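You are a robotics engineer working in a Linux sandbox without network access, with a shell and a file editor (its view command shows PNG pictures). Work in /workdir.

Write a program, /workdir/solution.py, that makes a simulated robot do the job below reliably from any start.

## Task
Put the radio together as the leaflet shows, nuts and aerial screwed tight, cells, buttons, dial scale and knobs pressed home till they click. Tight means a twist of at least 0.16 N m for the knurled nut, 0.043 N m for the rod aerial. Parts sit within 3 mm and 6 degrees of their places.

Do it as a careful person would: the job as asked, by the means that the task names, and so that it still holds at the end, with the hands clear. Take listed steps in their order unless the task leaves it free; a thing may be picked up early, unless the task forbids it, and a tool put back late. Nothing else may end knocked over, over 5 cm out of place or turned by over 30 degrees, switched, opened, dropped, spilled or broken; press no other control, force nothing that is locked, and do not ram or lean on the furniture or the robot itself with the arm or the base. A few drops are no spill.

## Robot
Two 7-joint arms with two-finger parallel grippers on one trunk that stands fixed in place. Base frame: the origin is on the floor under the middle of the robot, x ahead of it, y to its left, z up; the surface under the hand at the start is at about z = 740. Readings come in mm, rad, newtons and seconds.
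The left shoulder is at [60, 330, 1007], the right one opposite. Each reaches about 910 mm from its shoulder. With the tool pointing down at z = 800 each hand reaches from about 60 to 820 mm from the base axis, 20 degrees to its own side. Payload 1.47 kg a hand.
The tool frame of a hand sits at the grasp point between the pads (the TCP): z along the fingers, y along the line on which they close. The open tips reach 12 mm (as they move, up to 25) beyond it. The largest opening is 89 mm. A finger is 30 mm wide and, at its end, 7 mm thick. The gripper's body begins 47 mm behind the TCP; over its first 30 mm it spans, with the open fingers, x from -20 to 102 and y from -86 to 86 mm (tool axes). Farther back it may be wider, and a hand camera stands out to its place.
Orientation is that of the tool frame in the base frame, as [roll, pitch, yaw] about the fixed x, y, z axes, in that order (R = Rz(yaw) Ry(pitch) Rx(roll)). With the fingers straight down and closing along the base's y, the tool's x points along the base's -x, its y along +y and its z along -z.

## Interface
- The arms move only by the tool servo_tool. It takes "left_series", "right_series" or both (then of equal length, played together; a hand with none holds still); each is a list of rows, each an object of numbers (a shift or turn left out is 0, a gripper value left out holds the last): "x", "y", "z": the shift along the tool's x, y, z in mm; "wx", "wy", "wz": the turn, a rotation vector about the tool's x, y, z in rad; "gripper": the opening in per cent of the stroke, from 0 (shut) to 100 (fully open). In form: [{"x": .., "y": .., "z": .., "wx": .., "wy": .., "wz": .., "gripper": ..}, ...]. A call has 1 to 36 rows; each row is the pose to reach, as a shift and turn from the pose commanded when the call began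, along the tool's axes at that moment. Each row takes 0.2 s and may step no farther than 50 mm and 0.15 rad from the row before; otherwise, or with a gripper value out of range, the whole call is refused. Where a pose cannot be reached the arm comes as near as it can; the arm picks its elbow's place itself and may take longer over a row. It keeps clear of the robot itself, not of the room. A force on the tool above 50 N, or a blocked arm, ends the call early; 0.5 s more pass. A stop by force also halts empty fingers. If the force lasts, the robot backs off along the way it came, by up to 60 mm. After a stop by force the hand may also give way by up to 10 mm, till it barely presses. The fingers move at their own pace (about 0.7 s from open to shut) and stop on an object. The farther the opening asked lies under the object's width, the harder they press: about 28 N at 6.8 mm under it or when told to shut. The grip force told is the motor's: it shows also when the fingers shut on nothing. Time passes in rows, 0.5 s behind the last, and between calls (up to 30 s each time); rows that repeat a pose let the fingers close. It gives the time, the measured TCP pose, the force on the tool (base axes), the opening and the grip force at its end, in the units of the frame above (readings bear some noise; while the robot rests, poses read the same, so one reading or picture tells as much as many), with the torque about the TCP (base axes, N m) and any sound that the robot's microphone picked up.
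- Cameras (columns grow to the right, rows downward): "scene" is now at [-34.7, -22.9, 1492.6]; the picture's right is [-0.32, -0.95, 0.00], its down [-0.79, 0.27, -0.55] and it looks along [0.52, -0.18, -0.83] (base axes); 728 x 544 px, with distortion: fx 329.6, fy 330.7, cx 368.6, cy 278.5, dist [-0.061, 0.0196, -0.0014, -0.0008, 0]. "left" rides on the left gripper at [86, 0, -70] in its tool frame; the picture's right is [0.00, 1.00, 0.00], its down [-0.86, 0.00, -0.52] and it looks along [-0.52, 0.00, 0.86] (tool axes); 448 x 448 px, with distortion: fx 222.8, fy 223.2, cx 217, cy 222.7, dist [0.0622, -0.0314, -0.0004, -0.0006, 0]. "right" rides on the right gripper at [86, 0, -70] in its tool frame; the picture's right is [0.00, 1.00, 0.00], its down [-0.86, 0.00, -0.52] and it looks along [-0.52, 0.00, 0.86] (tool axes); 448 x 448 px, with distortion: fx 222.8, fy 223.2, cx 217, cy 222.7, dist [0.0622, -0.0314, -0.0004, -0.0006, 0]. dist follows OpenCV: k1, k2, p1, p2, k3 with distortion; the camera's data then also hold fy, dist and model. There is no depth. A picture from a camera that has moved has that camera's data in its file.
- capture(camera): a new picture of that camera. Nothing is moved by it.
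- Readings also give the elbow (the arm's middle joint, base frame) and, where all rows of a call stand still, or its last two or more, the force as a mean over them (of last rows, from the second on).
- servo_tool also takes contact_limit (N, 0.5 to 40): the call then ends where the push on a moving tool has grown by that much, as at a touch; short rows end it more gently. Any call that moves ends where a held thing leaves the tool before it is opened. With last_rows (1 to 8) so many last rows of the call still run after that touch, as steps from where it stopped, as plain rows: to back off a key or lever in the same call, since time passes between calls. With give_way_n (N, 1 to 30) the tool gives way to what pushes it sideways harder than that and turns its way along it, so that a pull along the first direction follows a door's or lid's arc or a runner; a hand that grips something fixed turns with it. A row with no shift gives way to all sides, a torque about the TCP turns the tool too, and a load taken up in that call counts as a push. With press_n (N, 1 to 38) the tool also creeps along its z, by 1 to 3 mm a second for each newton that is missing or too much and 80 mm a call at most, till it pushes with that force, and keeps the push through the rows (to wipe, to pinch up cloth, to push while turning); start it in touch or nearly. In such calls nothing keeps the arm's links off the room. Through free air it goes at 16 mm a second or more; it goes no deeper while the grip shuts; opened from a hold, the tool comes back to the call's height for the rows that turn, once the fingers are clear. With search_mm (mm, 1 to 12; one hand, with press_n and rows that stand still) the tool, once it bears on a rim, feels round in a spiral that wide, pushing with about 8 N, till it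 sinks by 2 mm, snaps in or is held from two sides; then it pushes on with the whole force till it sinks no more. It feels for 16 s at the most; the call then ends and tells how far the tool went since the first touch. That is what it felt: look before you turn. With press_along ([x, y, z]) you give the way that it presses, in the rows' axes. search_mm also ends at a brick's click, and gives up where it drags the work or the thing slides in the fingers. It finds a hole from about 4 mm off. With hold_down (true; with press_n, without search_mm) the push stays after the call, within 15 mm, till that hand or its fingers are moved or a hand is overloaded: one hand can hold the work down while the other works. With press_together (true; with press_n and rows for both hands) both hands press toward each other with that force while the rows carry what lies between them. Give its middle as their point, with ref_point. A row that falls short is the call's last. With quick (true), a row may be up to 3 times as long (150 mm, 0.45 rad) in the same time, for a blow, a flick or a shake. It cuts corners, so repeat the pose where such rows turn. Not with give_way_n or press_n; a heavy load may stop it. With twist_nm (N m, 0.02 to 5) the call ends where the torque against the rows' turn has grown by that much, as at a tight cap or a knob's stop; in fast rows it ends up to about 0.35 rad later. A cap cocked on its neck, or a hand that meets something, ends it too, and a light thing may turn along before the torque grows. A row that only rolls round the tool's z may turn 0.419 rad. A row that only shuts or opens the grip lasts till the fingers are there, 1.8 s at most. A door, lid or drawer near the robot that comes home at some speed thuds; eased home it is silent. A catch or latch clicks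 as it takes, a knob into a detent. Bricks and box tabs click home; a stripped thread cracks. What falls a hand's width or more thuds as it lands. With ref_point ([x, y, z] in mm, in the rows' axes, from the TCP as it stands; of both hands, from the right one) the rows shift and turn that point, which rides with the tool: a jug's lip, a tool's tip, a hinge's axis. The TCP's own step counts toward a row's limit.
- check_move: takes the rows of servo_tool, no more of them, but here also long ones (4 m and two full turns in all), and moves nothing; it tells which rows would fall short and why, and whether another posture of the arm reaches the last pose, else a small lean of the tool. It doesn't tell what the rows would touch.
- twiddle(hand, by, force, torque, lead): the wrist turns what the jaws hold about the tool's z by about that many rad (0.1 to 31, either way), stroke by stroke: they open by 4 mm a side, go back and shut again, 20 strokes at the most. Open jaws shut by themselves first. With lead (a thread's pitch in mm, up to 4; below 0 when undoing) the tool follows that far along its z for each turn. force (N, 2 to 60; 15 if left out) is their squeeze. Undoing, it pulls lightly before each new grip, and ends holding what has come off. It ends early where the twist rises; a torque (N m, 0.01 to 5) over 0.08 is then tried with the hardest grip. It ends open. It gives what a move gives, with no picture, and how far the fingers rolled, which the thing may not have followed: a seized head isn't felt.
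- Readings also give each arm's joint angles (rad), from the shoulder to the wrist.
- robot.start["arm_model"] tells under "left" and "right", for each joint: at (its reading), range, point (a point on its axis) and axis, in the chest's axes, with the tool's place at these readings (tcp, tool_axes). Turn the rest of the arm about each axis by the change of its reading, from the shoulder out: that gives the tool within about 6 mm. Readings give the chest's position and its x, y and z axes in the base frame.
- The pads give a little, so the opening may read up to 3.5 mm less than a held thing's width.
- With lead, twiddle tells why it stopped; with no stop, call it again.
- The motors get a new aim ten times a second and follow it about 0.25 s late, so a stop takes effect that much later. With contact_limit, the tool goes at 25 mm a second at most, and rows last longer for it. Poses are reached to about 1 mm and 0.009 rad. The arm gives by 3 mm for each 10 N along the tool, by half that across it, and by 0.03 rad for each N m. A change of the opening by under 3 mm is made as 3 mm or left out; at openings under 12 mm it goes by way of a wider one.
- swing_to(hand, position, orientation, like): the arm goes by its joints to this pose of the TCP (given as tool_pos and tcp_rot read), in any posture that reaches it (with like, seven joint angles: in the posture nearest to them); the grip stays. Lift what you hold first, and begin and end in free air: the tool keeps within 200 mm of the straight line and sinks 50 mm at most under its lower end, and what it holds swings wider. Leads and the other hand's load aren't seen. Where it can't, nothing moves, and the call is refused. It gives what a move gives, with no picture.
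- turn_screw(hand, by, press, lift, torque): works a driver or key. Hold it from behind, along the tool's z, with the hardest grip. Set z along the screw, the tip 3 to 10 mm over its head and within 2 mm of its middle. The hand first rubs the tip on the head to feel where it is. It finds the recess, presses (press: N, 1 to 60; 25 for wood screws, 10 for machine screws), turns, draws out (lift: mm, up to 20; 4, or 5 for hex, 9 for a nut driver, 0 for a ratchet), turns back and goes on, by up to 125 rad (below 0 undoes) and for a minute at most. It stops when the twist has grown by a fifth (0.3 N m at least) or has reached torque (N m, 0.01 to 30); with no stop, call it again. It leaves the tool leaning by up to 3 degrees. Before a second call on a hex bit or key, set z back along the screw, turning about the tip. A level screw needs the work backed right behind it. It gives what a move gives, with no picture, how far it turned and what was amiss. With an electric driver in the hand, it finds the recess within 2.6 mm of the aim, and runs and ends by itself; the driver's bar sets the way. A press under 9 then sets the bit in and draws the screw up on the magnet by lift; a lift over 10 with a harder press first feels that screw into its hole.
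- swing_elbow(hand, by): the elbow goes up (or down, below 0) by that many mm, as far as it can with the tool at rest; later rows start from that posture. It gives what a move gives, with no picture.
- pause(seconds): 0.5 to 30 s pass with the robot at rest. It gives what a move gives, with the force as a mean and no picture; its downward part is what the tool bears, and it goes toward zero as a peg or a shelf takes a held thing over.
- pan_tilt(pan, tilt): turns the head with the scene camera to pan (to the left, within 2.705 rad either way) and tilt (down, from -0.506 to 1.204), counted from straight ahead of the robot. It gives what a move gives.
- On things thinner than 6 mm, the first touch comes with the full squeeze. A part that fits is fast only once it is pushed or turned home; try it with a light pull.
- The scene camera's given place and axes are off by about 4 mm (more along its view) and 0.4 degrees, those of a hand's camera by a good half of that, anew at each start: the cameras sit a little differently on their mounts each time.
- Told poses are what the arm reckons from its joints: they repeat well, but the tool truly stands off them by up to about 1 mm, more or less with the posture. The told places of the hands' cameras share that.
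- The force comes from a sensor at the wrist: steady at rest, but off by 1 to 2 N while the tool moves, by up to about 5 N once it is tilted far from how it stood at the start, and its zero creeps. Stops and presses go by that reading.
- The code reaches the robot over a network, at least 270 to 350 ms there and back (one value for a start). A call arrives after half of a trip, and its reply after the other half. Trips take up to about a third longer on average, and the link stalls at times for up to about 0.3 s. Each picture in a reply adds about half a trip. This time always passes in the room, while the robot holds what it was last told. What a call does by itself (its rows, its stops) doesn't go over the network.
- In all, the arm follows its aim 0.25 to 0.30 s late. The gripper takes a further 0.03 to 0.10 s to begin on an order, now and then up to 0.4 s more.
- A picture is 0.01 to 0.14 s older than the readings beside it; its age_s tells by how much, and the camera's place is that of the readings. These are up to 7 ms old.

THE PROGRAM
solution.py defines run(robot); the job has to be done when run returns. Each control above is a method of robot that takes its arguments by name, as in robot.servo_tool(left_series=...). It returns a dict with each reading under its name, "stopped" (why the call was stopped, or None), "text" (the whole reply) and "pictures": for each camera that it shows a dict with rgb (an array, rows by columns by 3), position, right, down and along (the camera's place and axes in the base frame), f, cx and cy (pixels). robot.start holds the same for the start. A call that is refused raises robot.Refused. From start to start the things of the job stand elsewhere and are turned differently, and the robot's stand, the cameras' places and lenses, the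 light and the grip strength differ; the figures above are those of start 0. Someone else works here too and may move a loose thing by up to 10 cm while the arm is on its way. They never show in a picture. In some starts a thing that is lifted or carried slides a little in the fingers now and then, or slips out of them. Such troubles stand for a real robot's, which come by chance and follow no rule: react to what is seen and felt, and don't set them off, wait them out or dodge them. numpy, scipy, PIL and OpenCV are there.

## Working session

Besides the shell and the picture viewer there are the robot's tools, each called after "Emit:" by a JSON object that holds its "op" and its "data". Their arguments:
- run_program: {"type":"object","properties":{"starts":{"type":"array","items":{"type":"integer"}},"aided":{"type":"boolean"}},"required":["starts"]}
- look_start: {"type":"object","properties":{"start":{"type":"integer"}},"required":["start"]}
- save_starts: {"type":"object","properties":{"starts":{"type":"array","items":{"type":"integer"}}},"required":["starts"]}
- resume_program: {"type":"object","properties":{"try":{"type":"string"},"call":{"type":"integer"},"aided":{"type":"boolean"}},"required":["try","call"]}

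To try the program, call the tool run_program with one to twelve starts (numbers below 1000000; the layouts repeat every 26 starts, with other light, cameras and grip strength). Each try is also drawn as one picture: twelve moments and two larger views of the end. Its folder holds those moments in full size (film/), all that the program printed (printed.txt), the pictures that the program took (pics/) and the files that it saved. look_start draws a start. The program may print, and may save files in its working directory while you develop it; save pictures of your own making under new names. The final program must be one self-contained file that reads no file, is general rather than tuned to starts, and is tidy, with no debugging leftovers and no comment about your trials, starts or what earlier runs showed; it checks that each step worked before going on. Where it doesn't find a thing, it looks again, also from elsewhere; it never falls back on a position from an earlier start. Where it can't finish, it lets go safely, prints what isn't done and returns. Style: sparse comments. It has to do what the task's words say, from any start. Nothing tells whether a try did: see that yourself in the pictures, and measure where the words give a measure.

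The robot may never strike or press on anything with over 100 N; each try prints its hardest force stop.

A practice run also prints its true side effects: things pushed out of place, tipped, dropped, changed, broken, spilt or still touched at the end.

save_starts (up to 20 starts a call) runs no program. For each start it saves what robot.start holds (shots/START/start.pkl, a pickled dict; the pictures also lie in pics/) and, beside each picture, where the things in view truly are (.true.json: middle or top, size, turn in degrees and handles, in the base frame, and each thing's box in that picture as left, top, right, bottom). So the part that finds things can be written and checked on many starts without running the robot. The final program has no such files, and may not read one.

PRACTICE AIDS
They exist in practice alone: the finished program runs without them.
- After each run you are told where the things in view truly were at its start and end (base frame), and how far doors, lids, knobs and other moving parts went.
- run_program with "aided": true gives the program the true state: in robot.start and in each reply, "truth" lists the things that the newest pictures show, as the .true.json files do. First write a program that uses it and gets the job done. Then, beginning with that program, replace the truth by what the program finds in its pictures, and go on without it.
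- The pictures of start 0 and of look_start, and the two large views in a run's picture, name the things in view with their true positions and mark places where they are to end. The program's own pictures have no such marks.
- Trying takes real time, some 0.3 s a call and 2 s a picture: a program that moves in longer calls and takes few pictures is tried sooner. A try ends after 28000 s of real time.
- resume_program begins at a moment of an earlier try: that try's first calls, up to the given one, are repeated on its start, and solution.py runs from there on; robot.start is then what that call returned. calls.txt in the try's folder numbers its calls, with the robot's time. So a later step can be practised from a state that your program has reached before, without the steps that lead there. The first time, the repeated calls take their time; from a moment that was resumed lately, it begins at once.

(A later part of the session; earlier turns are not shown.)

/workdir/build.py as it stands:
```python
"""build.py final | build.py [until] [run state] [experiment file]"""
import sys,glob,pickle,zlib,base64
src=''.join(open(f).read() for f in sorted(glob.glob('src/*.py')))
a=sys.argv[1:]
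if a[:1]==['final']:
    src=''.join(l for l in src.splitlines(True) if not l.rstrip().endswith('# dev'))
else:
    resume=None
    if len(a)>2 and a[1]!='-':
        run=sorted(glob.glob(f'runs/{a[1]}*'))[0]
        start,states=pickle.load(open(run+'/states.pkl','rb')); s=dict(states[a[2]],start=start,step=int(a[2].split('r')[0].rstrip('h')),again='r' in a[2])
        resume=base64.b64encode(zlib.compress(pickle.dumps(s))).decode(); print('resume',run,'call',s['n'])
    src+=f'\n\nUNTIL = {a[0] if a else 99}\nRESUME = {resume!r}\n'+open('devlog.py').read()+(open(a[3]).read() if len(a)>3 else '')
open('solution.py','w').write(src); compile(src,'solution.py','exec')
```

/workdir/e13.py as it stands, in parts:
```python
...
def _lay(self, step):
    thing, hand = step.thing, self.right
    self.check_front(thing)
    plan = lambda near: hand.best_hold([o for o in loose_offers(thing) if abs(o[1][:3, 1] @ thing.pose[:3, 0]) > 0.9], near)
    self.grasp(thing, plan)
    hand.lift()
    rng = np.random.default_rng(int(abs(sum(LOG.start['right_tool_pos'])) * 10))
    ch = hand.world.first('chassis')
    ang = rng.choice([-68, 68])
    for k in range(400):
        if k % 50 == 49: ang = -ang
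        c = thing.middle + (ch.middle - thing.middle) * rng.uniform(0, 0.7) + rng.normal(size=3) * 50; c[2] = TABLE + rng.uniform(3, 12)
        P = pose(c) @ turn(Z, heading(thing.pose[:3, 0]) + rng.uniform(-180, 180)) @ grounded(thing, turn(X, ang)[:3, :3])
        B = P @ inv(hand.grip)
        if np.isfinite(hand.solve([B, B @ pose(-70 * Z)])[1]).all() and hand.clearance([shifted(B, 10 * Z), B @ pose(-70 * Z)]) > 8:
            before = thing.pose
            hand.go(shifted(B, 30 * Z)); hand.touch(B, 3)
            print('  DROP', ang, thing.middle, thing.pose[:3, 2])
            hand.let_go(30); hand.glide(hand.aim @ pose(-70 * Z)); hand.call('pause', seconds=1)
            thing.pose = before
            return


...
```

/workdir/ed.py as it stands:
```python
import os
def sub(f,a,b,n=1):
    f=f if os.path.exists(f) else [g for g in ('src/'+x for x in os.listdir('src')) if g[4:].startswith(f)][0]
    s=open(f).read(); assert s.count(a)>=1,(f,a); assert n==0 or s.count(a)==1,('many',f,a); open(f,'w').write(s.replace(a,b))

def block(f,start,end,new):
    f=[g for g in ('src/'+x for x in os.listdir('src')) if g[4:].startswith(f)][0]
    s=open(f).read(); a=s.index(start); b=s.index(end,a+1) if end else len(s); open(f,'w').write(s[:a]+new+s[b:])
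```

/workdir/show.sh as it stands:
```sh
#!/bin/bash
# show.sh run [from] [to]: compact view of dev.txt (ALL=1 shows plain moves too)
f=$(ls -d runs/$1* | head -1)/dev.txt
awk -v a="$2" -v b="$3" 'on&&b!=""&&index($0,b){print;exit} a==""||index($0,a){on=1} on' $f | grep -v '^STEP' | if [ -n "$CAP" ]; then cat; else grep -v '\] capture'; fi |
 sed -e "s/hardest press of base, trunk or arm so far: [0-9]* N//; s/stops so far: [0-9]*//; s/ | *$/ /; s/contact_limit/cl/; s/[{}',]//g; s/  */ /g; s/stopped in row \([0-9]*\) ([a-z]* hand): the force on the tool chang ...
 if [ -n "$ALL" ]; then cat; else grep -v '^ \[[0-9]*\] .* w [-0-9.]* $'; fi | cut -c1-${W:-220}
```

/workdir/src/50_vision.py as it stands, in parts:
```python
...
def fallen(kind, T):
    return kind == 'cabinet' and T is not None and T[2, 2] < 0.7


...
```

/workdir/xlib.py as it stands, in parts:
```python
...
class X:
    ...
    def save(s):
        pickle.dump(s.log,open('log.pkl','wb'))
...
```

```bash
cd /workdir && python3 -c "
from PIL import Image
ims=[Image.open(f'runs/060_start15/pics/{n}_right.png') for n in ('048','074','077','104','106','108','125','129','150')]
W=Image.new('RGB',(448*3,448*3))
for k,i in enumerate(ims): W.paste(i,(448*(k%3),448*(k//3)))
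W.save('tmp/a.png')"; sed -n 300,372p src/50_vision.py; sed -n 1,110p src/60_world.py
```

```text
def judge(thing, views, edges):
    """How well the pictures bear out a thing's pose, from 0 to about 0.8."""
    colour, shown = colour_fit(thing, views)
    return edges * np.clip(colour + 1, 0, 2.2) / 2.2 * shown * np.clip(1.1 - 1.5 * spill(thing, views), 0, 1)


def redness(kind, T, views):
    """Above 0 where the pictures show a part's red patch where this pose has it, below 0 where they show that it isn't there."""
    points, normal, limit = TELLS[kind]
    points, votes = apply(T, points), 0
    for view in views:
        squareness = unit(view.pose[:3, 3] - points.mean(0)) @ T[:3, :3] @ normal
        if squareness > 0.18 and view.shows(points.mean(0), 50):
            red, free = view.lookup(view.colours[..., 1], view.project(points))
            votes += min(2 * squareness, 1) * np.mean(free * np.clip(red - limit, -0.3, 0.3))
    return votes


def facing(thing, views):
    """Above 0 where the pictures show a two-way part the right way round, below 0 where they show it reversed."""
    return redness(thing.kind, thing.pose, views) - redness(thing.kind, thing.pose @ turn(Z, 180), views)


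def blank_side(T, views):
    """Whether the pictures are sharp enough for the line along the dial scale's face, and do not show it."""
    points, contrasts = apply(T, [[(x, y, 3.5) for y in np.arange(-3.5, 3.6, 0.5)] for x in range(-24, 25, 3)]), []
    for view in views:
        sight = view.pose[:3, 3] - T[:3, 3]
        brightness, free = view.lookup(view.colours[..., 0], view.project(points))
        if sight @ T[:3, 2] / (sight @ sight) > 1 / 330 and free.all(1).sum() > 4:
            profile = brightness[free.all(1)].mean(0)
            contrasts.append((np.minimum(profile[:-8], profile[8:]) - profile[4:-4]).max())
    return max(contrasts, default=1) < 0.05


def components(kind, T, views):
    """How much more the places of a board's components in this pose have their hues than that of the bare board."""
    shape, votes = shape_of(kind), 0
    middle, margins = apply(T, shape.middle), [(x, 0, z) for x in range(-15, 16, 5) for z in (9, shape.high[2] - 9)]
    for view in views:
        squareness = unit(middle - view.pose[:3, 3]) @ T[:3, 1]
        if squareness > 0.3 and view.shows(middle):
            bare = view.hue(apply(T, margins))
            for z, row in COMPONENTS[kind].items():
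                for x, colour in zip(11 * np.arange(len(row)) - 5.5 * (len(row) - 1), row):
                    seen = view.hue(apply(T, box(x - 1.2, x + 1.2, -8, -6, z - 1.2, z + 1.2))) - bare
                    meant = 0.8 * np.subtract(COLOURS[colour][1:3], COLOURS[SOLIDS[kind][0][1]][1:3])
                    votes += squareness * np.nan_to_num(np.linalg.norm(seen) - np.linalg.norm(seen - meant))
    return votes


def lettering(kind, T, views):
    """Above 0 where the cabinet has its red back, its dark grille and its red lettering as in this pose."""
    half, votes = np.array([(x, -46.3, z) for x in np.arange(9, 67, 2.3) for z in np.arange(17, 72, 2.3)]), 25 * redness(kind, T, views)
    for view in views:
        if unit(apply(T, (0, -46, 44)) - view.pose[:3, 3]) @ T[:3, 1] > 0.18:
            sides = view.project(apply(T, [half, half * (-1, 1, 1)]))
            (brightness, free), (red, _) = (view.lookup(view.colours[..., k], sides) for k in (0, 1))
            if (free := free.all(0)).mean() > 0.2:
                votes += 5 * free.mean() * (np.median(np.subtract(*brightness[:, free])) + 5 * np.mean(np.subtract(*red[:, free])))
    return votes


def marked_way(thing, views, before):
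    """The one of a board's or the cabinet's four look-alike poses that has its marks where they are seen, or else the one it had."""
    ways = [thing.pose @ end @ S for end in (np.eye(4), end_for_end(thing)) for S in spins(Z, 2)]
    marks = components if thing.kind in BOARDS else lettering
    return max(ways, key=lambda T: marks(thing.kind, T, views) - (0 if before is None else gap(T, before)[1] / 400))


def bore_down(thing, views):
# ---------------------------------------------------------------- what lies where

LARGE = ['tray', 'leaflet', 'cabinet', 'panel', 'chassis', 'handle']
SMALL = ['cell', 'cell', 'cell', 'rod', 'speaker', 'amplifier', 'tuner', 'dial scale', 'nut', 'nut',
         'red button', 'blue button', 'yellow button', 'tuning knob', 'volume knob', 'transformer', 'aerial']
GOOD = 0.35


def around(point, radius):
    return lambda points: np.linalg.norm((points - point)[..., :2], axis=-1) < radius


def levelled(T, height=TABLE):
    return pose((*T[:2, 3], height)) @ turn(Z, heading(T[:3, 0]))


def unspun(thing):
    """A round part's pose, spun about its axis so that its y axis is level."""
    R = thing.pose[:3, :3]
    if thing.kind in ROLLERS or thing.kind in ROUND:
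        axis = R[:, 0 if thing.kind in ROLLERS else 2]
        y = unit(np.cross(Z, axis) + 1e-6 * R[:, 1])
        R = np.c_[axis, y, np.cross(axis, y)] if thing.kind in ROLLERS else np.c_[np.cross(y, axis), y, axis]
    return pose(thing.pose[:3, 3], rot(rotvec(R)))


def right_way(thing, views, others, before):
    """The thing as found, or its look-alike the other way round or up where the pictures speak for that."""
    kind = thing.kind
    if kind == 'dial scale':
        up = thing if thing.pose[2, 2] > 0 else settle(Thing(kind, upside_down(thing)), views, others, 0.05 * (thing.pose[2, 2] > -0.9999) + 1e-3)
        if blank_side(up.pose, views):
            thing.pose = upside_down(thing) if up is thing else thing.pose
        else:
            thing.pose = max((up.pose @ S for S in spins(Z, 2)), key=lambda T: redness(kind, T, views))
    elif kind in BOARDS and not racked(thing) or fallen(kind, thing.pose) or fallen(kind, before):
        thing.pose = marked_way(thing, views, before)
    elif kind in TWO_WAY:
        flipped = settle(Thing(kind, thing.pose @ turn(Z, 180), thing.shape), views, others, 0.03 * (abs(thing.pose[2, :3]).max() < 0.9999))
        if kind in TELLS and abs(facing(thing, views)) > 0.03:
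            return thing if facing(thing, views) > 0 else flipped
        return max((thing, flipped), key=lambda find: find.quality if before is None else find.pose[:3, 0] @ before[:3, 0])
    elif kind in CAPS and bore_down(thing, views) < 0:
        thing.pose = upside_down(thing)
    elif kind == 'nut':
        flipped = settle(Thing(kind, upside_down(thing)), views, others, 0.1 * (abs(thing.pose[2, :3]).max() < 0.9999))
        return max((thing, flipped), key=lambda find: find.quality * sum(len(view.visible_edges(find.shape, find.pose, others)) for view in views))
    return thing


class World:
    def __init__(self):
        self.things, self.doubt, self.failures = [Thing(kind) for kind in LARGE + SMALL], 0, []
        self.table = np.array([600, -290])  # its middle, roughly, till it is measured

    def first(self, kind):
        return next(thing for thing in self.things if thing.kind == kind)

    def besides(self, *these):
        return [thing for thing in self.things if thing not in these and thing.pose is not None]

    def radio(self):
        return [thing for thing in self.besides() if thing.mounted]

    def from_edge(self, points):
        """How far inside the table's outline points are."""
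        return (TABLE_SIZE / 2 - np.abs(points[..., :2] - self.table)).min(-1)

    def measure_table(self, views):
        """Places the table's outline where it takes in the most of the table's colour and the least else."""
        points = np.concatenate([view.table_points(np.argwhere(view.fingers == 0)[::2, ::-1])[:, :2] for view in views])
        votes = np.concatenate([view.on_table[view.fingers == 0][::2] > 4.6 for view in views]) - 0.35
        xs, ys = np.arange(-100, 1400, 6), np.arange(-1400, 1000, 6)
        total, count = (np.histogram2d(*points.T, (xs, ys), weights=weights)[0] for weights in (votes, None))
        merit = cv2.blur(total / np.maximum(count, 1), (TABLE_SIZE[::-1] // 6).tolist(), borderType=cv2.BORDER_CONSTANT)
        i, j = np.unravel_index(merit.argmax(), merit.shape)
        self.table = np.array([xs[i], ys[j]])

    def move_radio(self, base, T):
        change = T @ inv(base.pose)
        for thing in self.radio():
            thing.pose = change @ thing.pose

    def close_up(self):
        """From here on the chassis stands for itself with the cabinet on, and what is inside is out of sight."""
        for thing in self.besides(self.first('chassis')):
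            thing.pose = None if thing.mounted else thing.pose
        self.first('chassis').shape = shape_of('case')

    def decks(self, kind):
        """The things on which a part of this kind may lie, each with the height of its top."""
        return [(thing, thing.pose[2, 3] + DECKS[thing.kind]) for thing in self.besides()
                if thing.kind in DECKS and thing.kind != kind and kind not in FLAT]

    def levels(self, kind):
        """The heights at which a part may rest: on the table, on a deck or on what stands on the chassis."""
        return [TABLE, *(top for _, top in self.decks(kind))] * 4 + [TABLE + height for height in (24, 37, 51, 64, 80, 92, 110) if self.radio()]

    def ground(self, points, kind, below=np.inf):
        height = np.full(np.shape(points)[:-1], TABLE)
        for deck, top in self.decks(kind):
            if top < below:
                height = np.maximum(height, top * (np.abs(apply(inv(deck.pose), points)[..., :2]) < deck.shape.high[:2]).all(-1))
        return height

    def laid_flat(self, thing):
        """The nearest pose in which one of the thing's axes is plumb and it lies on the ground if it nearly does."""
        T = unspun(thing)
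        axis = T[:3, np.abs(T[2, :3]).argmax()]
        flat = Thing(thing.kind, pose(thing.middle, align(axis, Z * np.sign(axis[2])) @ T[:3, :3]) @ pose(-thing.shape.middle))
```

View /workdir/tmp/a.png

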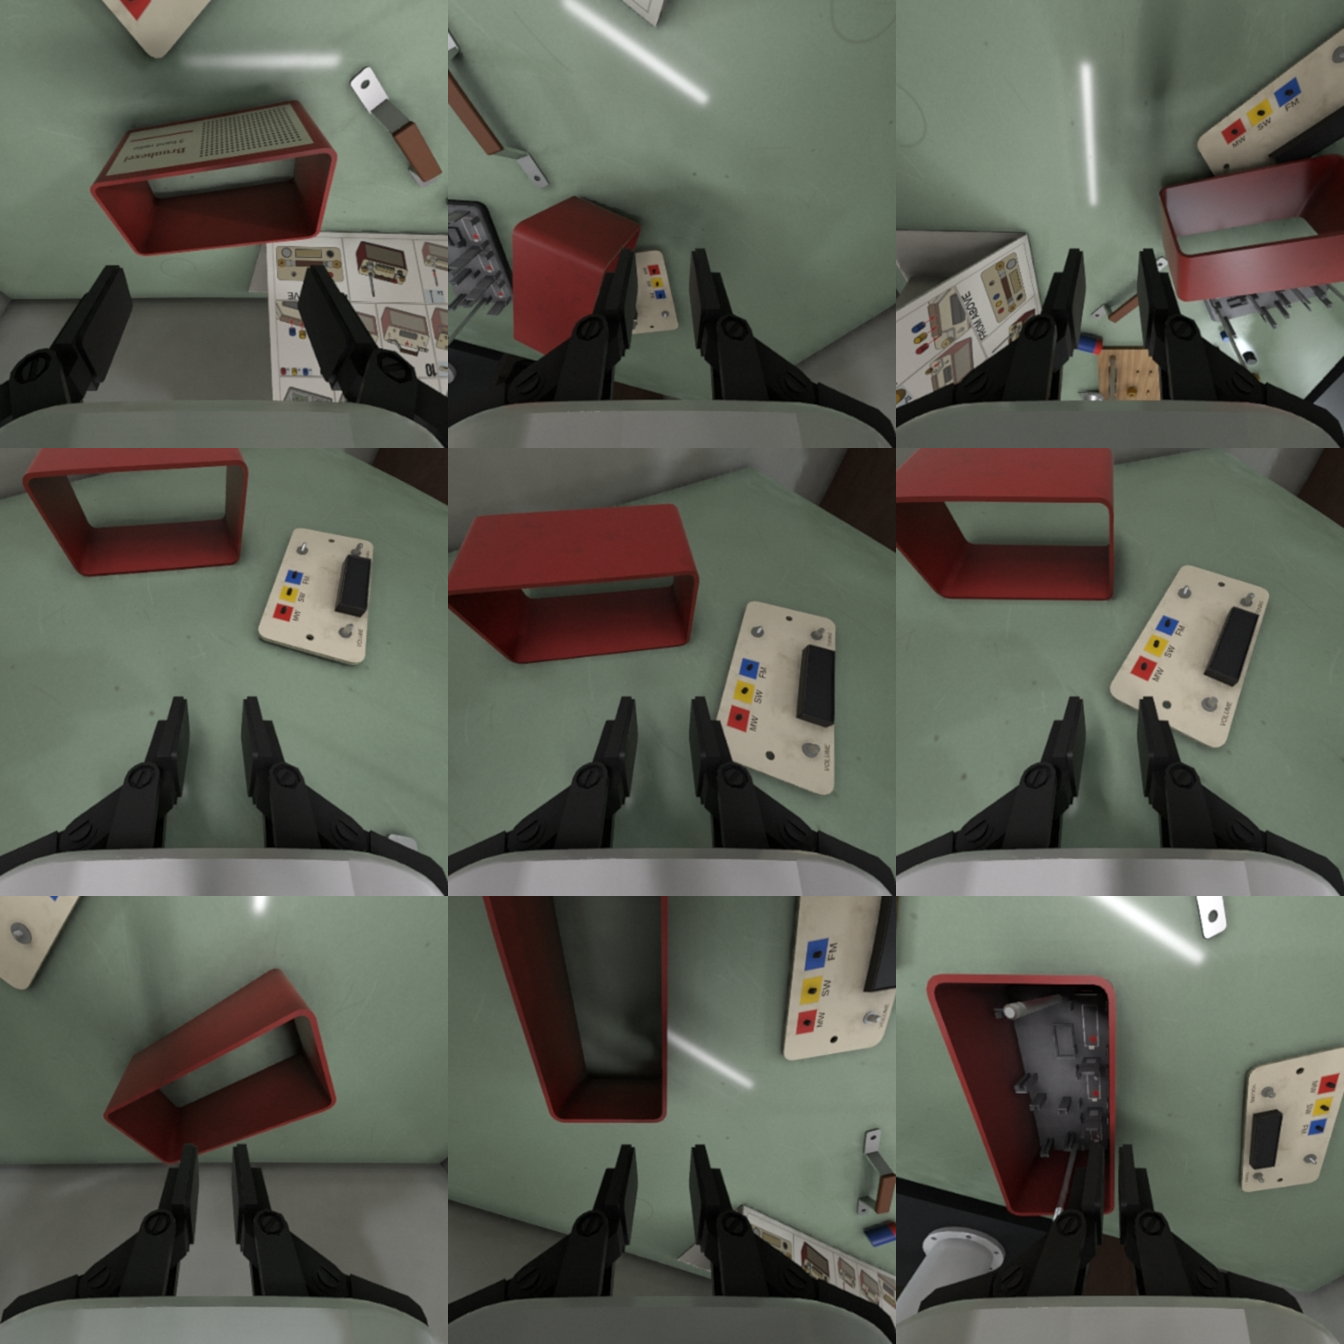

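```bash
cd /workdir && python3 - <<'EOF'
from ed import sub
sub('90', """        if fallen(thing.kind, rest):
            # With its openings to the left and right, a hand can reach into each.
            costs += [3 * abs((T @ rest)[0, 2]) for _, T in options]
""", """        if thing.kind == 'cabinet':
            # Upright, it shows its front; lying, it has its openings to the left and right, where a hand can reach in.
            costs += [3 * abs((T @ rest)[0, 2]) - 2 * (T @ rest)[0, 1] for _, T in options]
""")
EOF
ALL=1 W=160 ./show.sh 060_start4 | tail -28; sed -i 's/rng.choice(\[-68, 68\])/rng.choice([-82, 82])/' e13.py; python3 build.py 99 - - e13.py
```

```text
 locate cabinet True 0.59 [532.04 -459.84 787.37] moved [-100.44 108.56 37.37] tilt 3.8 
 [63] 149.8 swing r [532.0 -486.8 920.7] F [-0.7 -0.9 -0.4] w 30.1 
 locate cabinet True 0.73 [532.25 -459.84 787.41] moved [0.2 0. 0.04] tilt 3.9 
 front 1.4067654311656952 0.9976993537666079
 [65] 153.7 swing r [441.7 -490.3 910.2] F [-0.1 -0.8 0.0] w 30.1 
 [67] 155.8 servo r 3 [515.1 -507.8 884.1] F [-0.1 -0.6 -0.4] w 30.1 
 locate cabinet True 0.79 [532.14 -460.07 787.35] moved [-0.11 -0.24 -0.06] tilt 4.0 
 [69] 158.9 servo r 1 g22 [519.0 -507.9 864.8] F [0.1 -0.2 0.5] w 22.0 
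 [70] 161.0 servo r 6 cl: 5 [520.1 -505.9 836.6] F [0.0 -0.8 0.3] w 22.0 
 [71] 162.7 servo r 2 g0 [520.0 -506.0 836.9] F [-0.4 -0.6 0.3] w 3.2 
 [72] 164.1 servo r 3 [518.7 -508.9 875.8] F [0.1 -0.5 -1.7] w 3.2 
 [73] 166.0 servo r 4 [518.5 -508.5 990.4] F [0.1 -0.6 -0.2] w 0.0 stopped in row 4 (right hand): the held thing left the tool the measured one
 [74] 167.7 pause r seconds: 0.8 [518.6 -508.5 990.5] F [0.2 -0.4 -0.2] w 0.0 
cabinet: the cabinet has slipped out of the right hand
 [75] 169.1 servo r 2 [518.6 -508.2 1050.1] F [0.0 -0.3 -0.1] w 0.0 
 [76] 171.2 swing r [561.6 -305.3 1050.0] F [0.0 -0.5 -0.1] w 0.0 
 [77] 172.4 servo r 2 [561.6 -304.8 1007.3] F [0.0 -0.1 0.2] w 0.0 
 [79] 175.8 swing r [533.7 -312.5 1006.7] F [0.3 -0.3 0.6] w 0.0 
 File "solution.py" line 2488 in _only
 self.persist(action step)
 File "solution.py" line 2239 in persist
 self.recover(step attempt)
 File "solution.py" line 2398 in _new_recover
 return _recover(self step attempt)
 File "solution.py" line 2225 in recover
 self.sight_radio(base views True)
TypeError: _new_radio() takes 3 positional arguments but 4 were given
```

Emit:
{"op": "run_program", "data": {"starts": [15,4,7,9,17,21], "aided": true}}

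```text
start 15: the program ran to its end; ended at 224 s after 100 calls; force stops 0; side effects: none; picture: runs/061_start15/film.png
truly, at the start (base frame, mm): radio chassis middle [424.0, -381.0, 796.0], turned -154.0 degrees; transformer middle [675.0, 19.0, 759.0], turned -67.0 degrees; square speaker middle [705.0, -21.0, 756.0], turned -164.0 degrees; amplifier board middle [654.0, -63.0, 783.0], turned -90.0 degrees; tuner board middle [655.0, -139.0, 778.0], turned -90.0 degrees; ferrite rod middle [387.0, 93.0, 746.0], turned 22.0 degrees; radio cabinet middle [659.0, -558.0, 784.0], turned -80.0 degrees; control panel middle [474.0, -625.0, 750.0], turned -140.0 degrees; carrying handle middle [636.0, -374.0, 758.0], turned -130.0 degrees; radio cell middle [552.0, 99.0, 753.0], turned 60.0 degrees; radio cell middle [702.0, -249.0, 753.0], turned 156.0 degrees; radio cell middle [459.0, -29.0, 761.0], turned 85.0 degrees; knurled nut middle [616.0, -75.0, 754.0], turned 141.0 degrees; knurled nut middle [358.0, -121.0, 746.0], turned 66.0 degrees; red band button middle [566.0, 32.0, 754.0], turned -58.0 degrees; yellow band button middle [503.0, -7.0, 754.0], turned 75.0 degrees
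truly, at the end (base frame, mm): radio chassis middle [424.0, -381.0, 796.0], turned -154.0 degrees; transformer middle [675.0, 19.0, 759.0], turned -67.0 degrees; square speaker middle [705.0, -21.0, 756.0], turned -164.0 degrees; amplifier board middle [654.0, -63.0, 783.0], turned -90.0 degrees; tuner board middle [655.0, -139.0, 778.0], turned -90.0 degrees; ferrite rod middle [387.0, 93.0, 746.0], turned 22.0 degrees; radio cabinet middle [424.0, -381.0, 790.0], turned -154.0 degrees; control panel middle [474.0, -625.0, 750.0], turned -140.0 degrees; carrying handle middle [636.0, -374.0, 758.0], turned -130.0 degrees; radio cell middle [552.0, 99.0, 753.0], turned 60.0 degrees; radio cell middle [702.0, -249.0, 753.0], turned 156.0 degrees; radio cell middle [459.0, -29.0, 761.0], turned 85.0 degrees; knurled nut middle [616.0, -75.0, 754.0], turned 141.0 degrees; knurled nut middle [358.0, -121.0, 746.0], turned 66.0 degrees; red band button middle [566.0, 32.0, 754.0], turned -58.0 degrees; yellow band button middle [503.0, -7.0, 754.0], turned 75.0 degrees
1 done; Not done: transformer, speaker, amplifier, tuner, cell, cell, cell, ro ; real 277 cpu 43 MB 452 calls 100 in calls 192

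start 4: the program ran to its end; ended at 288 s after 121 calls; force stops 0; side effects: none; picture: runs/061_start4/film.png
truly, at the start (base frame, mm): radio chassis middle [552.0, -323.0, 796.0], turned -77.0 degrees; transformer middle [627.0, 58.0, 759.0], turned 24.0 degrees; square speaker middle [568.0, 41.0, 761.0], turned 81.0 degrees; amplifier board middle [654.0, -13.0, 783.0], turned -90.0 degrees; tuner board middle [655.0, -89.0, 778.0], turned -90.0 degrees; ferrite rod middle [505.0, 214.0, 746.0], turned 106.0 degrees; radio cabinet middle [632.0, -569.0, 784.0], turned -9.0 degrees; control panel middle [338.0, -487.0, 750.0], turned 80.0 degrees; carrying handle middle [359.0, -329.0, 758.0], turned 12.0 degrees; radio cell middle [364.0, 141.0, 753.0], turned -173.0 degrees; radio cell middle [715.0, -311.0, 753.0], turned -63.0 degrees; radio cell middle [285.0, -129.0, 753.0], turned -127.0 degrees; knurled nut middle [818.0, -60.0, 746.0], turned -162.0 degrees; knurled nut middle [772.0, -93.0, 746.0], turned 133.0 degrees; red band button middle [575.0, -120.0, 754.0], turned -179.0 degrees; yellow band button middle [285.0, 46.0, 746.0], turned -171.0 degrees
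truly, at the end (base frame, mm): radio chassis middle [550.0, -324.0, 796.0], turned -77.0 degrees; transformer middle [627.0, 58.0, 759.0], turned 24.0 degrees; square speaker middle [568.0, 41.0, 761.0], turned 81.0 degrees; amplifier board middle [654.0, -13.0, 783.0], turned -90.0 degrees; tuner board middle [655.0, -89.0, 778.0], turned -90.0 degrees; ferrite rod middle [505.0, 214.0, 746.0], turned 106.0 degrees; radio cabinet middle [549.0, -325.0, 790.0], turned -77.0 degrees; control panel middle [338.0, -487.0, 750.0], turned 80.0 degrees; carrying handle middle [359.0, -329.0, 758.0], turned 12.0 degrees; radio cell middle [364.0, 141.0, 753.0], turned -173.0 degrees; radio cell middle [715.0, -311.0, 753.0], turned -63.0 degrees; radio cell middle [285.0, -129.0, 753.0], turned -127.0 degrees; knurled nut middle [818.0, -60.0, 746.0], turned -162.0 degrees; knurled nut middle [772.0, -93.0, 746.0], turned 133.0 degrees; red band button middle [575.0, -120.0, 754.0], turned -179.0 degrees; yellow band button middle [285.0, 46.0, 746.0], turned -171.0 degrees
1 done; Not done: transformer, speaker, amplifier, tuner, cell, cell, cell, ro ; real 366 cpu 56 MB 451 calls 121 in calls 262

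start 7: the program ran to its end; ended at 241 s after 103 calls; force stops 0; side effects: none; picture: runs/061_start7/film.png
truly, at the start (base frame, mm): radio chassis middle [443.0, -304.0, 796.0], turned 95.0 degrees; transformer middle [620.0, -26.0, 759.0], turned 87.0 degrees; square speaker middle [757.0, 74.0, 750.0], turned -121.0 degrees; amplifier board middle [654.0, -13.0, 783.0], turned -90.0 degrees; tuner board middle [655.0, -89.0, 778.0], turned -90.0 degrees; ferrite rod middle [534.0, 65.0, 754.0], turned -90.0 degrees; radio cabinet middle [698.0, -600.0, 784.0], turned 120.0 degrees; control panel middle [464.0, -510.0, 750.0], turned -49.0 degrees; carrying handle middle [658.0, -284.0, 758.0], turned -143.0 degrees; radio cell middle [623.0, 65.0, 761.0], turned 42.0 degrees; radio cell middle [561.0, 180.0, 753.0], turned 162.0 degrees; radio cell middle [595.0, -158.0, 761.0], turned -24.0 degrees; knurled nut middle [401.0, -143.0, 746.0], turned -88.0 degrees; knurled nut middle [323.0, -12.0, 746.0], turned -177.0 degrees; red band button middle [488.0, -48.0, 754.0], turned -56.0 degrees; yellow band button middle [439.0, 38.0, 748.0], turned -91.0 degrees
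truly, at the end (base frame, mm): radio chassis middle [443.0, -304.0, 796.0], turned 95.0 degrees; transformer middle [620.0, -26.0, 759.0], turned 87.0 degrees; square speaker middle [757.0, 74.0, 750.0], turned -121.0 degrees; amplifier board middle [654.0, -13.0, 783.0], turned -90.0 degrees; tuner board middle [655.0, -89.0, 778.0], turned -90.0 degrees; ferrite rod middle [534.0, 65.0, 754.0], turned -90.0 degrees; radio cabinet middle [443.0, -304.0, 790.0], turned 95.0 degrees; control panel middle [464.0, -510.0, 750.0], turned -49.0 degrees; carrying handle middle [658.0, -284.0, 758.0], turned -143.0 degrees; radio cell middle [623.0, 65.0, 761.0], turned 42.0 degrees; radio cell middle [561.0, 180.0, 753.0], turned 162.0 degrees; radio cell middle [595.0, -158.0, 761.0], turned -24.0 degrees; knurled nut middle [401.0, -143.0, 746.0], turned -88.0 degrees; knurled nut middle [323.0, -12.0, 746.0], turned -177.0 degrees; red band button middle [488.0, -48.0, 754.0], turned -56.0 degrees; yellow band button middle [439.0, 38.0, 748.0], turned -91.0 degrees
1 done; Not done: transformer, speaker, amplifier, tuner, cell, cell, cell, ro ; real 293 cpu 39 MB 452 calls 103 in calls 211

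start 9: the program ran to its end; ended at 240 s after 106 calls; force stops 0; side effects: none; picture: runs/061_start9/film.png
truly, at the start (base frame, mm): radio chassis middle [439.0, -345.0, 796.0], turned -112.0 degrees; transformer middle [584.0, 50.0, 759.0], turned 137.0 degrees; square speaker middle [689.0, 198.0, 750.0], turned -172.0 degrees; amplifier board middle [654.0, -13.0, 783.0], turned -90.0 degrees; tuner board middle [655.0, -89.0, 778.0], turned -90.0 degrees; ferrite rod middle [518.0, 98.0, 754.0], turned -98.0 degrees; radio cabinet middle [606.0, -547.0, 784.0], turned -82.0 degrees; control panel middle [427.0, -601.0, 750.0], turned 89.0 degrees; carrying handle middle [625.0, -221.0, 758.0], turned 8.0 degrees; radio cell middle [638.0, 171.0, 753.0], turned -50.0 degrees; radio cell middle [705.0, -77.0, 753.0], turned -104.0 degrees; radio cell middle [409.0, -48.0, 753.0], turned 147.0 degrees; knurled nut middle [770.0, 66.0, 746.0], turned -42.0 degrees; knurled nut middle [469.0, -9.0, 754.0], turned -98.0 degrees; red band button middle [551.0, -98.0, 754.0], turned 164.0 degrees; yellow band button middle [700.0, -173.0, 746.0], turned 129.0 degrees
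truly, at the end (base frame, mm): radio chassis middle [439.0, -345.0, 796.0], turned -112.0 degrees; transformer middle [584.0, 50.0, 759.0], turned 137.0 degrees; square speaker middle [689.0, 198.0, 750.0], turned -172.0 degrees; amplifier board middle [654.0, -13.0, 783.0], turned -90.0 degrees; tuner board middle [655.0, -89.0, 778.0], turned -90.0 degrees; ferrite rod middle [518.0, 98.0, 754.0], turned -98.0 degrees; radio cabinet middle [439.0, -345.0, 790.0], turned -112.0 degrees; control panel middle [427.0, -601.0, 750.0], turned 89.0 degrees; carrying handle middle [625.0, -221.0, 758.0], turned 8.0 degrees; radio cell middle [638.0, 171.0, 753.0], turned -50.0 degrees; radio cell middle [705.0, -77.0, 753.0], turned -104.0 degrees; radio cell middle [409.0, -48.0, 753.0], turned 147.0 degrees; knurled nut middle [770.0, 66.0, 746.0], turned -42.0 degrees; knurled nut middle [469.0, -9.0, 754.0], turned -98.0 degrees; red band button middle [551.0, -98.0, 754.0], turned 164.0 degrees; yellow band button middle [700.0, -173.0, 746.0], turned 129.0 degrees
1 done; Not done: transformer, speaker, amplifier, tuner, cell, cell, cell, ro ; real 303 cpu 48 MB 452 calls 106 in calls 203

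start 17: the program ran to its end; ended at 254 s after 115 calls; force stops 0; side effects: none; picture: runs/061_start17/film.png
truly, at the start (base frame, mm): radio chassis middle [357.0, -366.0, 796.0], turned -8.0 degrees; transformer middle [406.0, -64.0, 751.0], turned -4.0 degrees; square speaker middle [703.0, 40.0, 756.0], turned -169.0 degrees; amplifier board middle [662.0, -23.0, 783.0], turned -88.0 degrees; tuner board middle [666.0, -99.0, 778.0], turned -88.0 degrees; ferrite rod middle [496.0, 29.0, 754.0], turned 178.0 degrees; radio cabinet middle [638.0, -618.0, 784.0], turned 82.0 degrees; control panel middle [392.0, -533.0, 750.0], turned -142.0 degrees; carrying handle middle [641.0, -388.0, 758.0], turned 171.0 degrees; radio cell middle [521.0, -204.0, 757.0], turned 110.0 degrees; radio cell middle [556.0, 197.0, 753.0], turned -8.0 degrees; radio cell middle [491.0, -304.0, 753.0], turned -122.0 degrees; knurled nut middle [374.0, -267.0, 746.0], turned 128.0 degrees; knurled nut middle [457.0, -125.0, 750.0], turned 47.0 degrees; red band button middle [520.0, -363.0, 746.0], turned -41.0 degrees; yellow band button middle [716.0, -142.0, 748.0], turned -88.0 degrees
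truly, at the end (base frame, mm): radio chassis middle [357.0, -366.0, 796.0], turned -8.0 degrees; transformer middle [406.0, -64.0, 751.0], turned -4.0 degrees; square speaker middle [703.0, 40.0, 756.0], turned -169.0 degrees; amplifier board middle [662.0, -23.0, 783.0], turned -88.0 degrees; tuner board middle [666.0, -99.0, 778.0], turned -88.0 degrees; ferrite rod middle [496.0, 29.0, 754.0], turned 178.0 degrees; radio cabinet middle [356.0, -366.0, 790.0], turned -7.0 degrees; control panel middle [392.0, -533.0, 750.0], turned -142.0 degrees; carrying handle middle [641.0, -388.0, 758.0], turned 171.0 degrees; radio cell middle [521.0, -204.0, 757.0], turned 110.0 degrees; radio cell middle [556.0, 197.0, 753.0], turned -8.0 degrees; radio cell middle [491.0, -304.0, 753.0], turned -122.0 degrees; knurled nut middle [374.0, -267.0, 746.0], turned 128.0 degrees; knurled nut middle [457.0, -125.0, 750.0], turned 47.0 degrees; red band button middle [520.0, -363.0, 746.0], turned -41.0 degrees; yellow band button middle [716.0, -142.0, 748.0], turned -88.0 degrees
1 done; cabinet: the right hand was stopped: stopped in row 5 (right hand): th / Not done: transformer, speaker, amplifier, tuner, cell, cell, cell, ro ; real 311 cpu 48 MB 451 calls 115 in calls 218

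start 21: the program ran to its end; ended at 240 s after 102 calls; force stops 0; side effects: none; picture: runs/061_start21/film.png
truly, at the start (base frame, mm): radio chassis middle [490.0, -260.0, 796.0], turned 179.0 degrees; transformer middle [702.0, -76.0, 755.0], turned -146.0 degrees; square speaker middle [369.0, -89.0, 750.0], turned -161.0 degrees; amplifier board middle [654.0, -13.0, 783.0], turned -90.0 degrees; tuner board middle [655.0, -89.0, 778.0], turned -90.0 degrees; ferrite rod middle [822.0, 122.0, 746.0], turned -176.0 degrees; radio cabinet middle [670.0, -639.0, 784.0], turned -72.0 degrees; control panel middle [432.0, -587.0, 750.0], turned 5.0 degrees; carrying handle middle [626.0, -321.0, 758.0], turned -88.0 degrees; radio cell middle [363.0, -4.0, 753.0], turned -83.0 degrees; radio cell middle [589.0, 212.0, 753.0], turned 94.0 degrees; radio cell middle [490.0, -385.0, 753.0], turned -174.0 degrees; knurled nut middle [638.0, 109.0, 754.0], turned -55.0 degrees; knurled nut middle [390.0, -394.0, 746.0], turned 103.0 degrees; red band button middle [634.0, 68.0, 754.0], turned 21.0 degrees; yellow band button middle [364.0, -187.0, 746.0], turned 80.0 degrees
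truly, at the end (base frame, mm): radio chassis middle [490.0, -260.0, 796.0], turned 179.0 degrees; square speaker middle [369.0, -89.0, 750.0], turned -161.0 degrees; amplifier board middle [654.0, -13.0, 783.0], turned -90.0 degrees; tuner board middle [655.0, -89.0, 778.0], turned -90.0 degrees; ferrite rod middle [822.0, 122.0, 746.0], turned -176.0 degrees; radio cabinet middle [489.0, -260.0, 790.0], turned 179.0 degrees; control panel middle [432.0, -587.0, 750.0], turned 5.0 degrees; carrying handle middle [626.0, -321.0, 758.0], turned -88.0 degrees; radio cell middle [363.0, -4.0, 753.0], turned -83.0 degrees; radio cell middle [589.0, 212.0, 753.0], turned 94.0 degrees; radio cell middle [490.0, -385.0, 753.0], turned -174.0 degrees; knurled nut middle [638.0, 109.0, 754.0], turned -55.0 degrees; knurled nut middle [390.0, -394.0, 746.0], turned 103.0 degrees; red band button middle [634.0, 68.0, 754.0], turned 21.0 degrees; yellow band button middle [364.0, -187.0, 746.0], turned 80.0 degrees; blue band button middle [769.0, 27.0, 746.0], turned -177.0 degrees
1 done; Not done: transformer, speaker, amplifier, tuner, cell, cell, cell, ro ; real 303 cpu 49 MB 453 calls 102 in calls 212
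```

```bash
cd /workdir && for s in 15 4 7 9 17 21; do echo "=== $s"; W=260 ./show.sh 061_start$s DROP | grep -E 'DROP|locate|front|fetch|cabinet:|stopped' | head -30; done
```

```text
=== 15
 DROP 82 [663.43 -538.76 800.18] [-0.78 -0.61 0.14]
cabinet: test drop
 locate cabinet True 0.42 [659.54 -544.61 786.15] moved [0.39 13.79 36.15] tilt 90.0 
 locate cabinet True 0.49 [659.38 -544.8 786.15] moved [0.23 13.6 36.15] tilt 90.0 BARE
 locate cabinet True 0.45 [659.28 -544.89 786.15] moved [0.14 13.51 36.15] tilt 90.0 
 fetch cabinet 
 locate cabinet True 0.52 [659.66 -544.7 786.15] moved [0.38 0.19 0.] tilt 90.0 
 locate cabinet True 0.62 [330.06 -779.86 784.] moved [0.06 0.14 0.] tilt 0.0 
 front 1.675819456577301 1.0
 locate cabinet True 0.77 [329.97 -780.21 784.] moved [-0.09 -0.35 0.] tilt 0.0 
=== 4
 DROP -82 [510.23 -578.46 801.8] [-0.73 -0.67 0.14]
cabinet: test drop
 locate cabinet True 0.59 [503.65 -579.81 786.15] moved [-128.79 -11.18 36.15] tilt 90.0 
 locate cabinet True 0.54 [503.63 -579.68 786.15] moved [-128.81 -11.05 36.15] tilt 90.0 
 fetch cabinet 
 locate cabinet False
 locate cabinet True 0.51 [514.77 -659.5 786.15] moved [11.14 -79.82 0.] tilt 90.0 
 locate cabinet True 0.62 [515.11 -659.76 786.15] moved [0.34 -0.25 0.] tilt 90.0 
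 locate cabinet True 0.63 [539.93 -629.78 784.] moved [-0.07 0.22 0.] tilt 0.0 
 front 0.5566356331110001 1.0
 locate cabinet True 0.83 [540. -629.77 784.] moved [0.06 0.01 0.] tilt 0.0 
=== 7
 DROP -82 [635.2 -600.74 802.17] [-0.6 -0.79 0.14]
cabinet: test drop
 locate cabinet True 0.58 [633.02 -606.47 786.15] moved [-64.61 -6.19 36.15] tilt 90.0 
 locate cabinet True 0.51 [633.14 -606.13 786.15] moved [-64.49 -5.86 36.15] tilt 90.0 
 fetch cabinet 
 locate cabinet True 0.65 [633.94 -605.93 786.15] moved [0.8 0.21 0.] tilt 90.0 
 locate cabinet True 0.73 [690.58 -660.44 784.] moved [0.58 -0.44 0.] tilt 0.0 
 front 0.9085679799318314 1.0
 locate cabinet True 0.73 [690.17 -660.62 784.] moved [-0.41 -0.18 0.] tilt 0.0 
=== 9
 DROP 82 [559.82 -467.92 801.58] [-0.08 -0.99 0.14]
cabinet: test drop
 locate cabinet True 0.45 [554.16 -467.33 786.15] moved [-51.04 78.83 36.15] tilt 90.0 BARE
 locate cabinet True 0.46 [554.41 -467.33 786.15] moved [-50.8 78.83 36.15] tilt 90.0 
 fetch cabinet 
 locate cabinet True 0.6 [553.9 -467.38 786.15] moved [-0.5 -0.05 0.] tilt 90.0 
 locate cabinet True 0.74 [659.68 -690.54 784.] moved [-0.32 -0.54 0.] tilt 0.0 
 front 1.2129023671150208 1.0
 locate cabinet True 0.84 [659.59 -690.9 784.15] moved [-0.09 -0.36 0.15] tilt 0.1 
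=== 17
 DROP -82 [603.67 -602.66 799.94] [-0.99 -0.09 0.14]
cabinet: test drop
 locate cabinet True 0.59 [594.24 -600.9 786.15] moved [-43.32 16.51 36.15] tilt 90.0 
 locate cabinet True 0.53 [594.29 -600.67 786.15] moved [-43.27 16.74 36.15] tilt 90.0 
 fetch cabinet 
 [63] 146.3 servo r 5 [401.4 -716.0 806.5] F [0.3 0.0 0.1] w 30.1 the right forearm leant on something up to 18 N | | stopped in row 5 (right hand): the arm was blocked (forearm on something outside) the measured one
cabinet: the right hand was stopped: stopped in row 5 (right hand): the arm was blocked (forearm on something outside) the measured one
 locate cabinet True 0.38 [594.91 -601.86 786.15] moved [0.62 -1.18 36.15] tilt 90.0 
 locate cabinet True 0.46 [594.58 -601.27 786.15] moved [0.29 -0.59 36.15] tilt 90.0 
 fetch cabinet 
 locate cabinet True 0.59 [595.18 -600.94 786.15] moved [0.6 0.33 0.] tilt 90.0 
 locate cabinet True 0.63 [661.35 -600.07 784.] moved [1.35 -0.07 0.] tilt 0.0 
 front 0.9727568924427032 1.0
 locate cabinet True 0.83 [660.86 -599.98 784.] moved [-0.49 0.08 0.] tilt 0.0 
=== 21
 DROP 82 [605.12 -496.38 800.92] [-0.78 -0.61 0.14]
cabinet: test drop
 locate cabinet True 0.47 [598.95 -498.33 790.21] moved [-71.38 140.1 40.21] tilt 87.1 
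 locate cabinet True 0.37 [596.32 -498.88 786.15] moved [-74.01 139.55 36.15] tilt 90.0 BARE
 fetch cabinet 
 locate cabinet True 0.58 [596.81 -499.06 786.15] moved [0.49 -0.18 0.] tilt 90.0 
 locate cabinet True 0.63 [450.15 -779.67 784.] moved [0.15 0.33 0.] tilt 0.0 
 front 0.5065236240625381 1.0
 locate cabinet True 0.79 [449.95 -780.01 784.] moved [-0.2 -0.35 0.] tilt 0.0 
```

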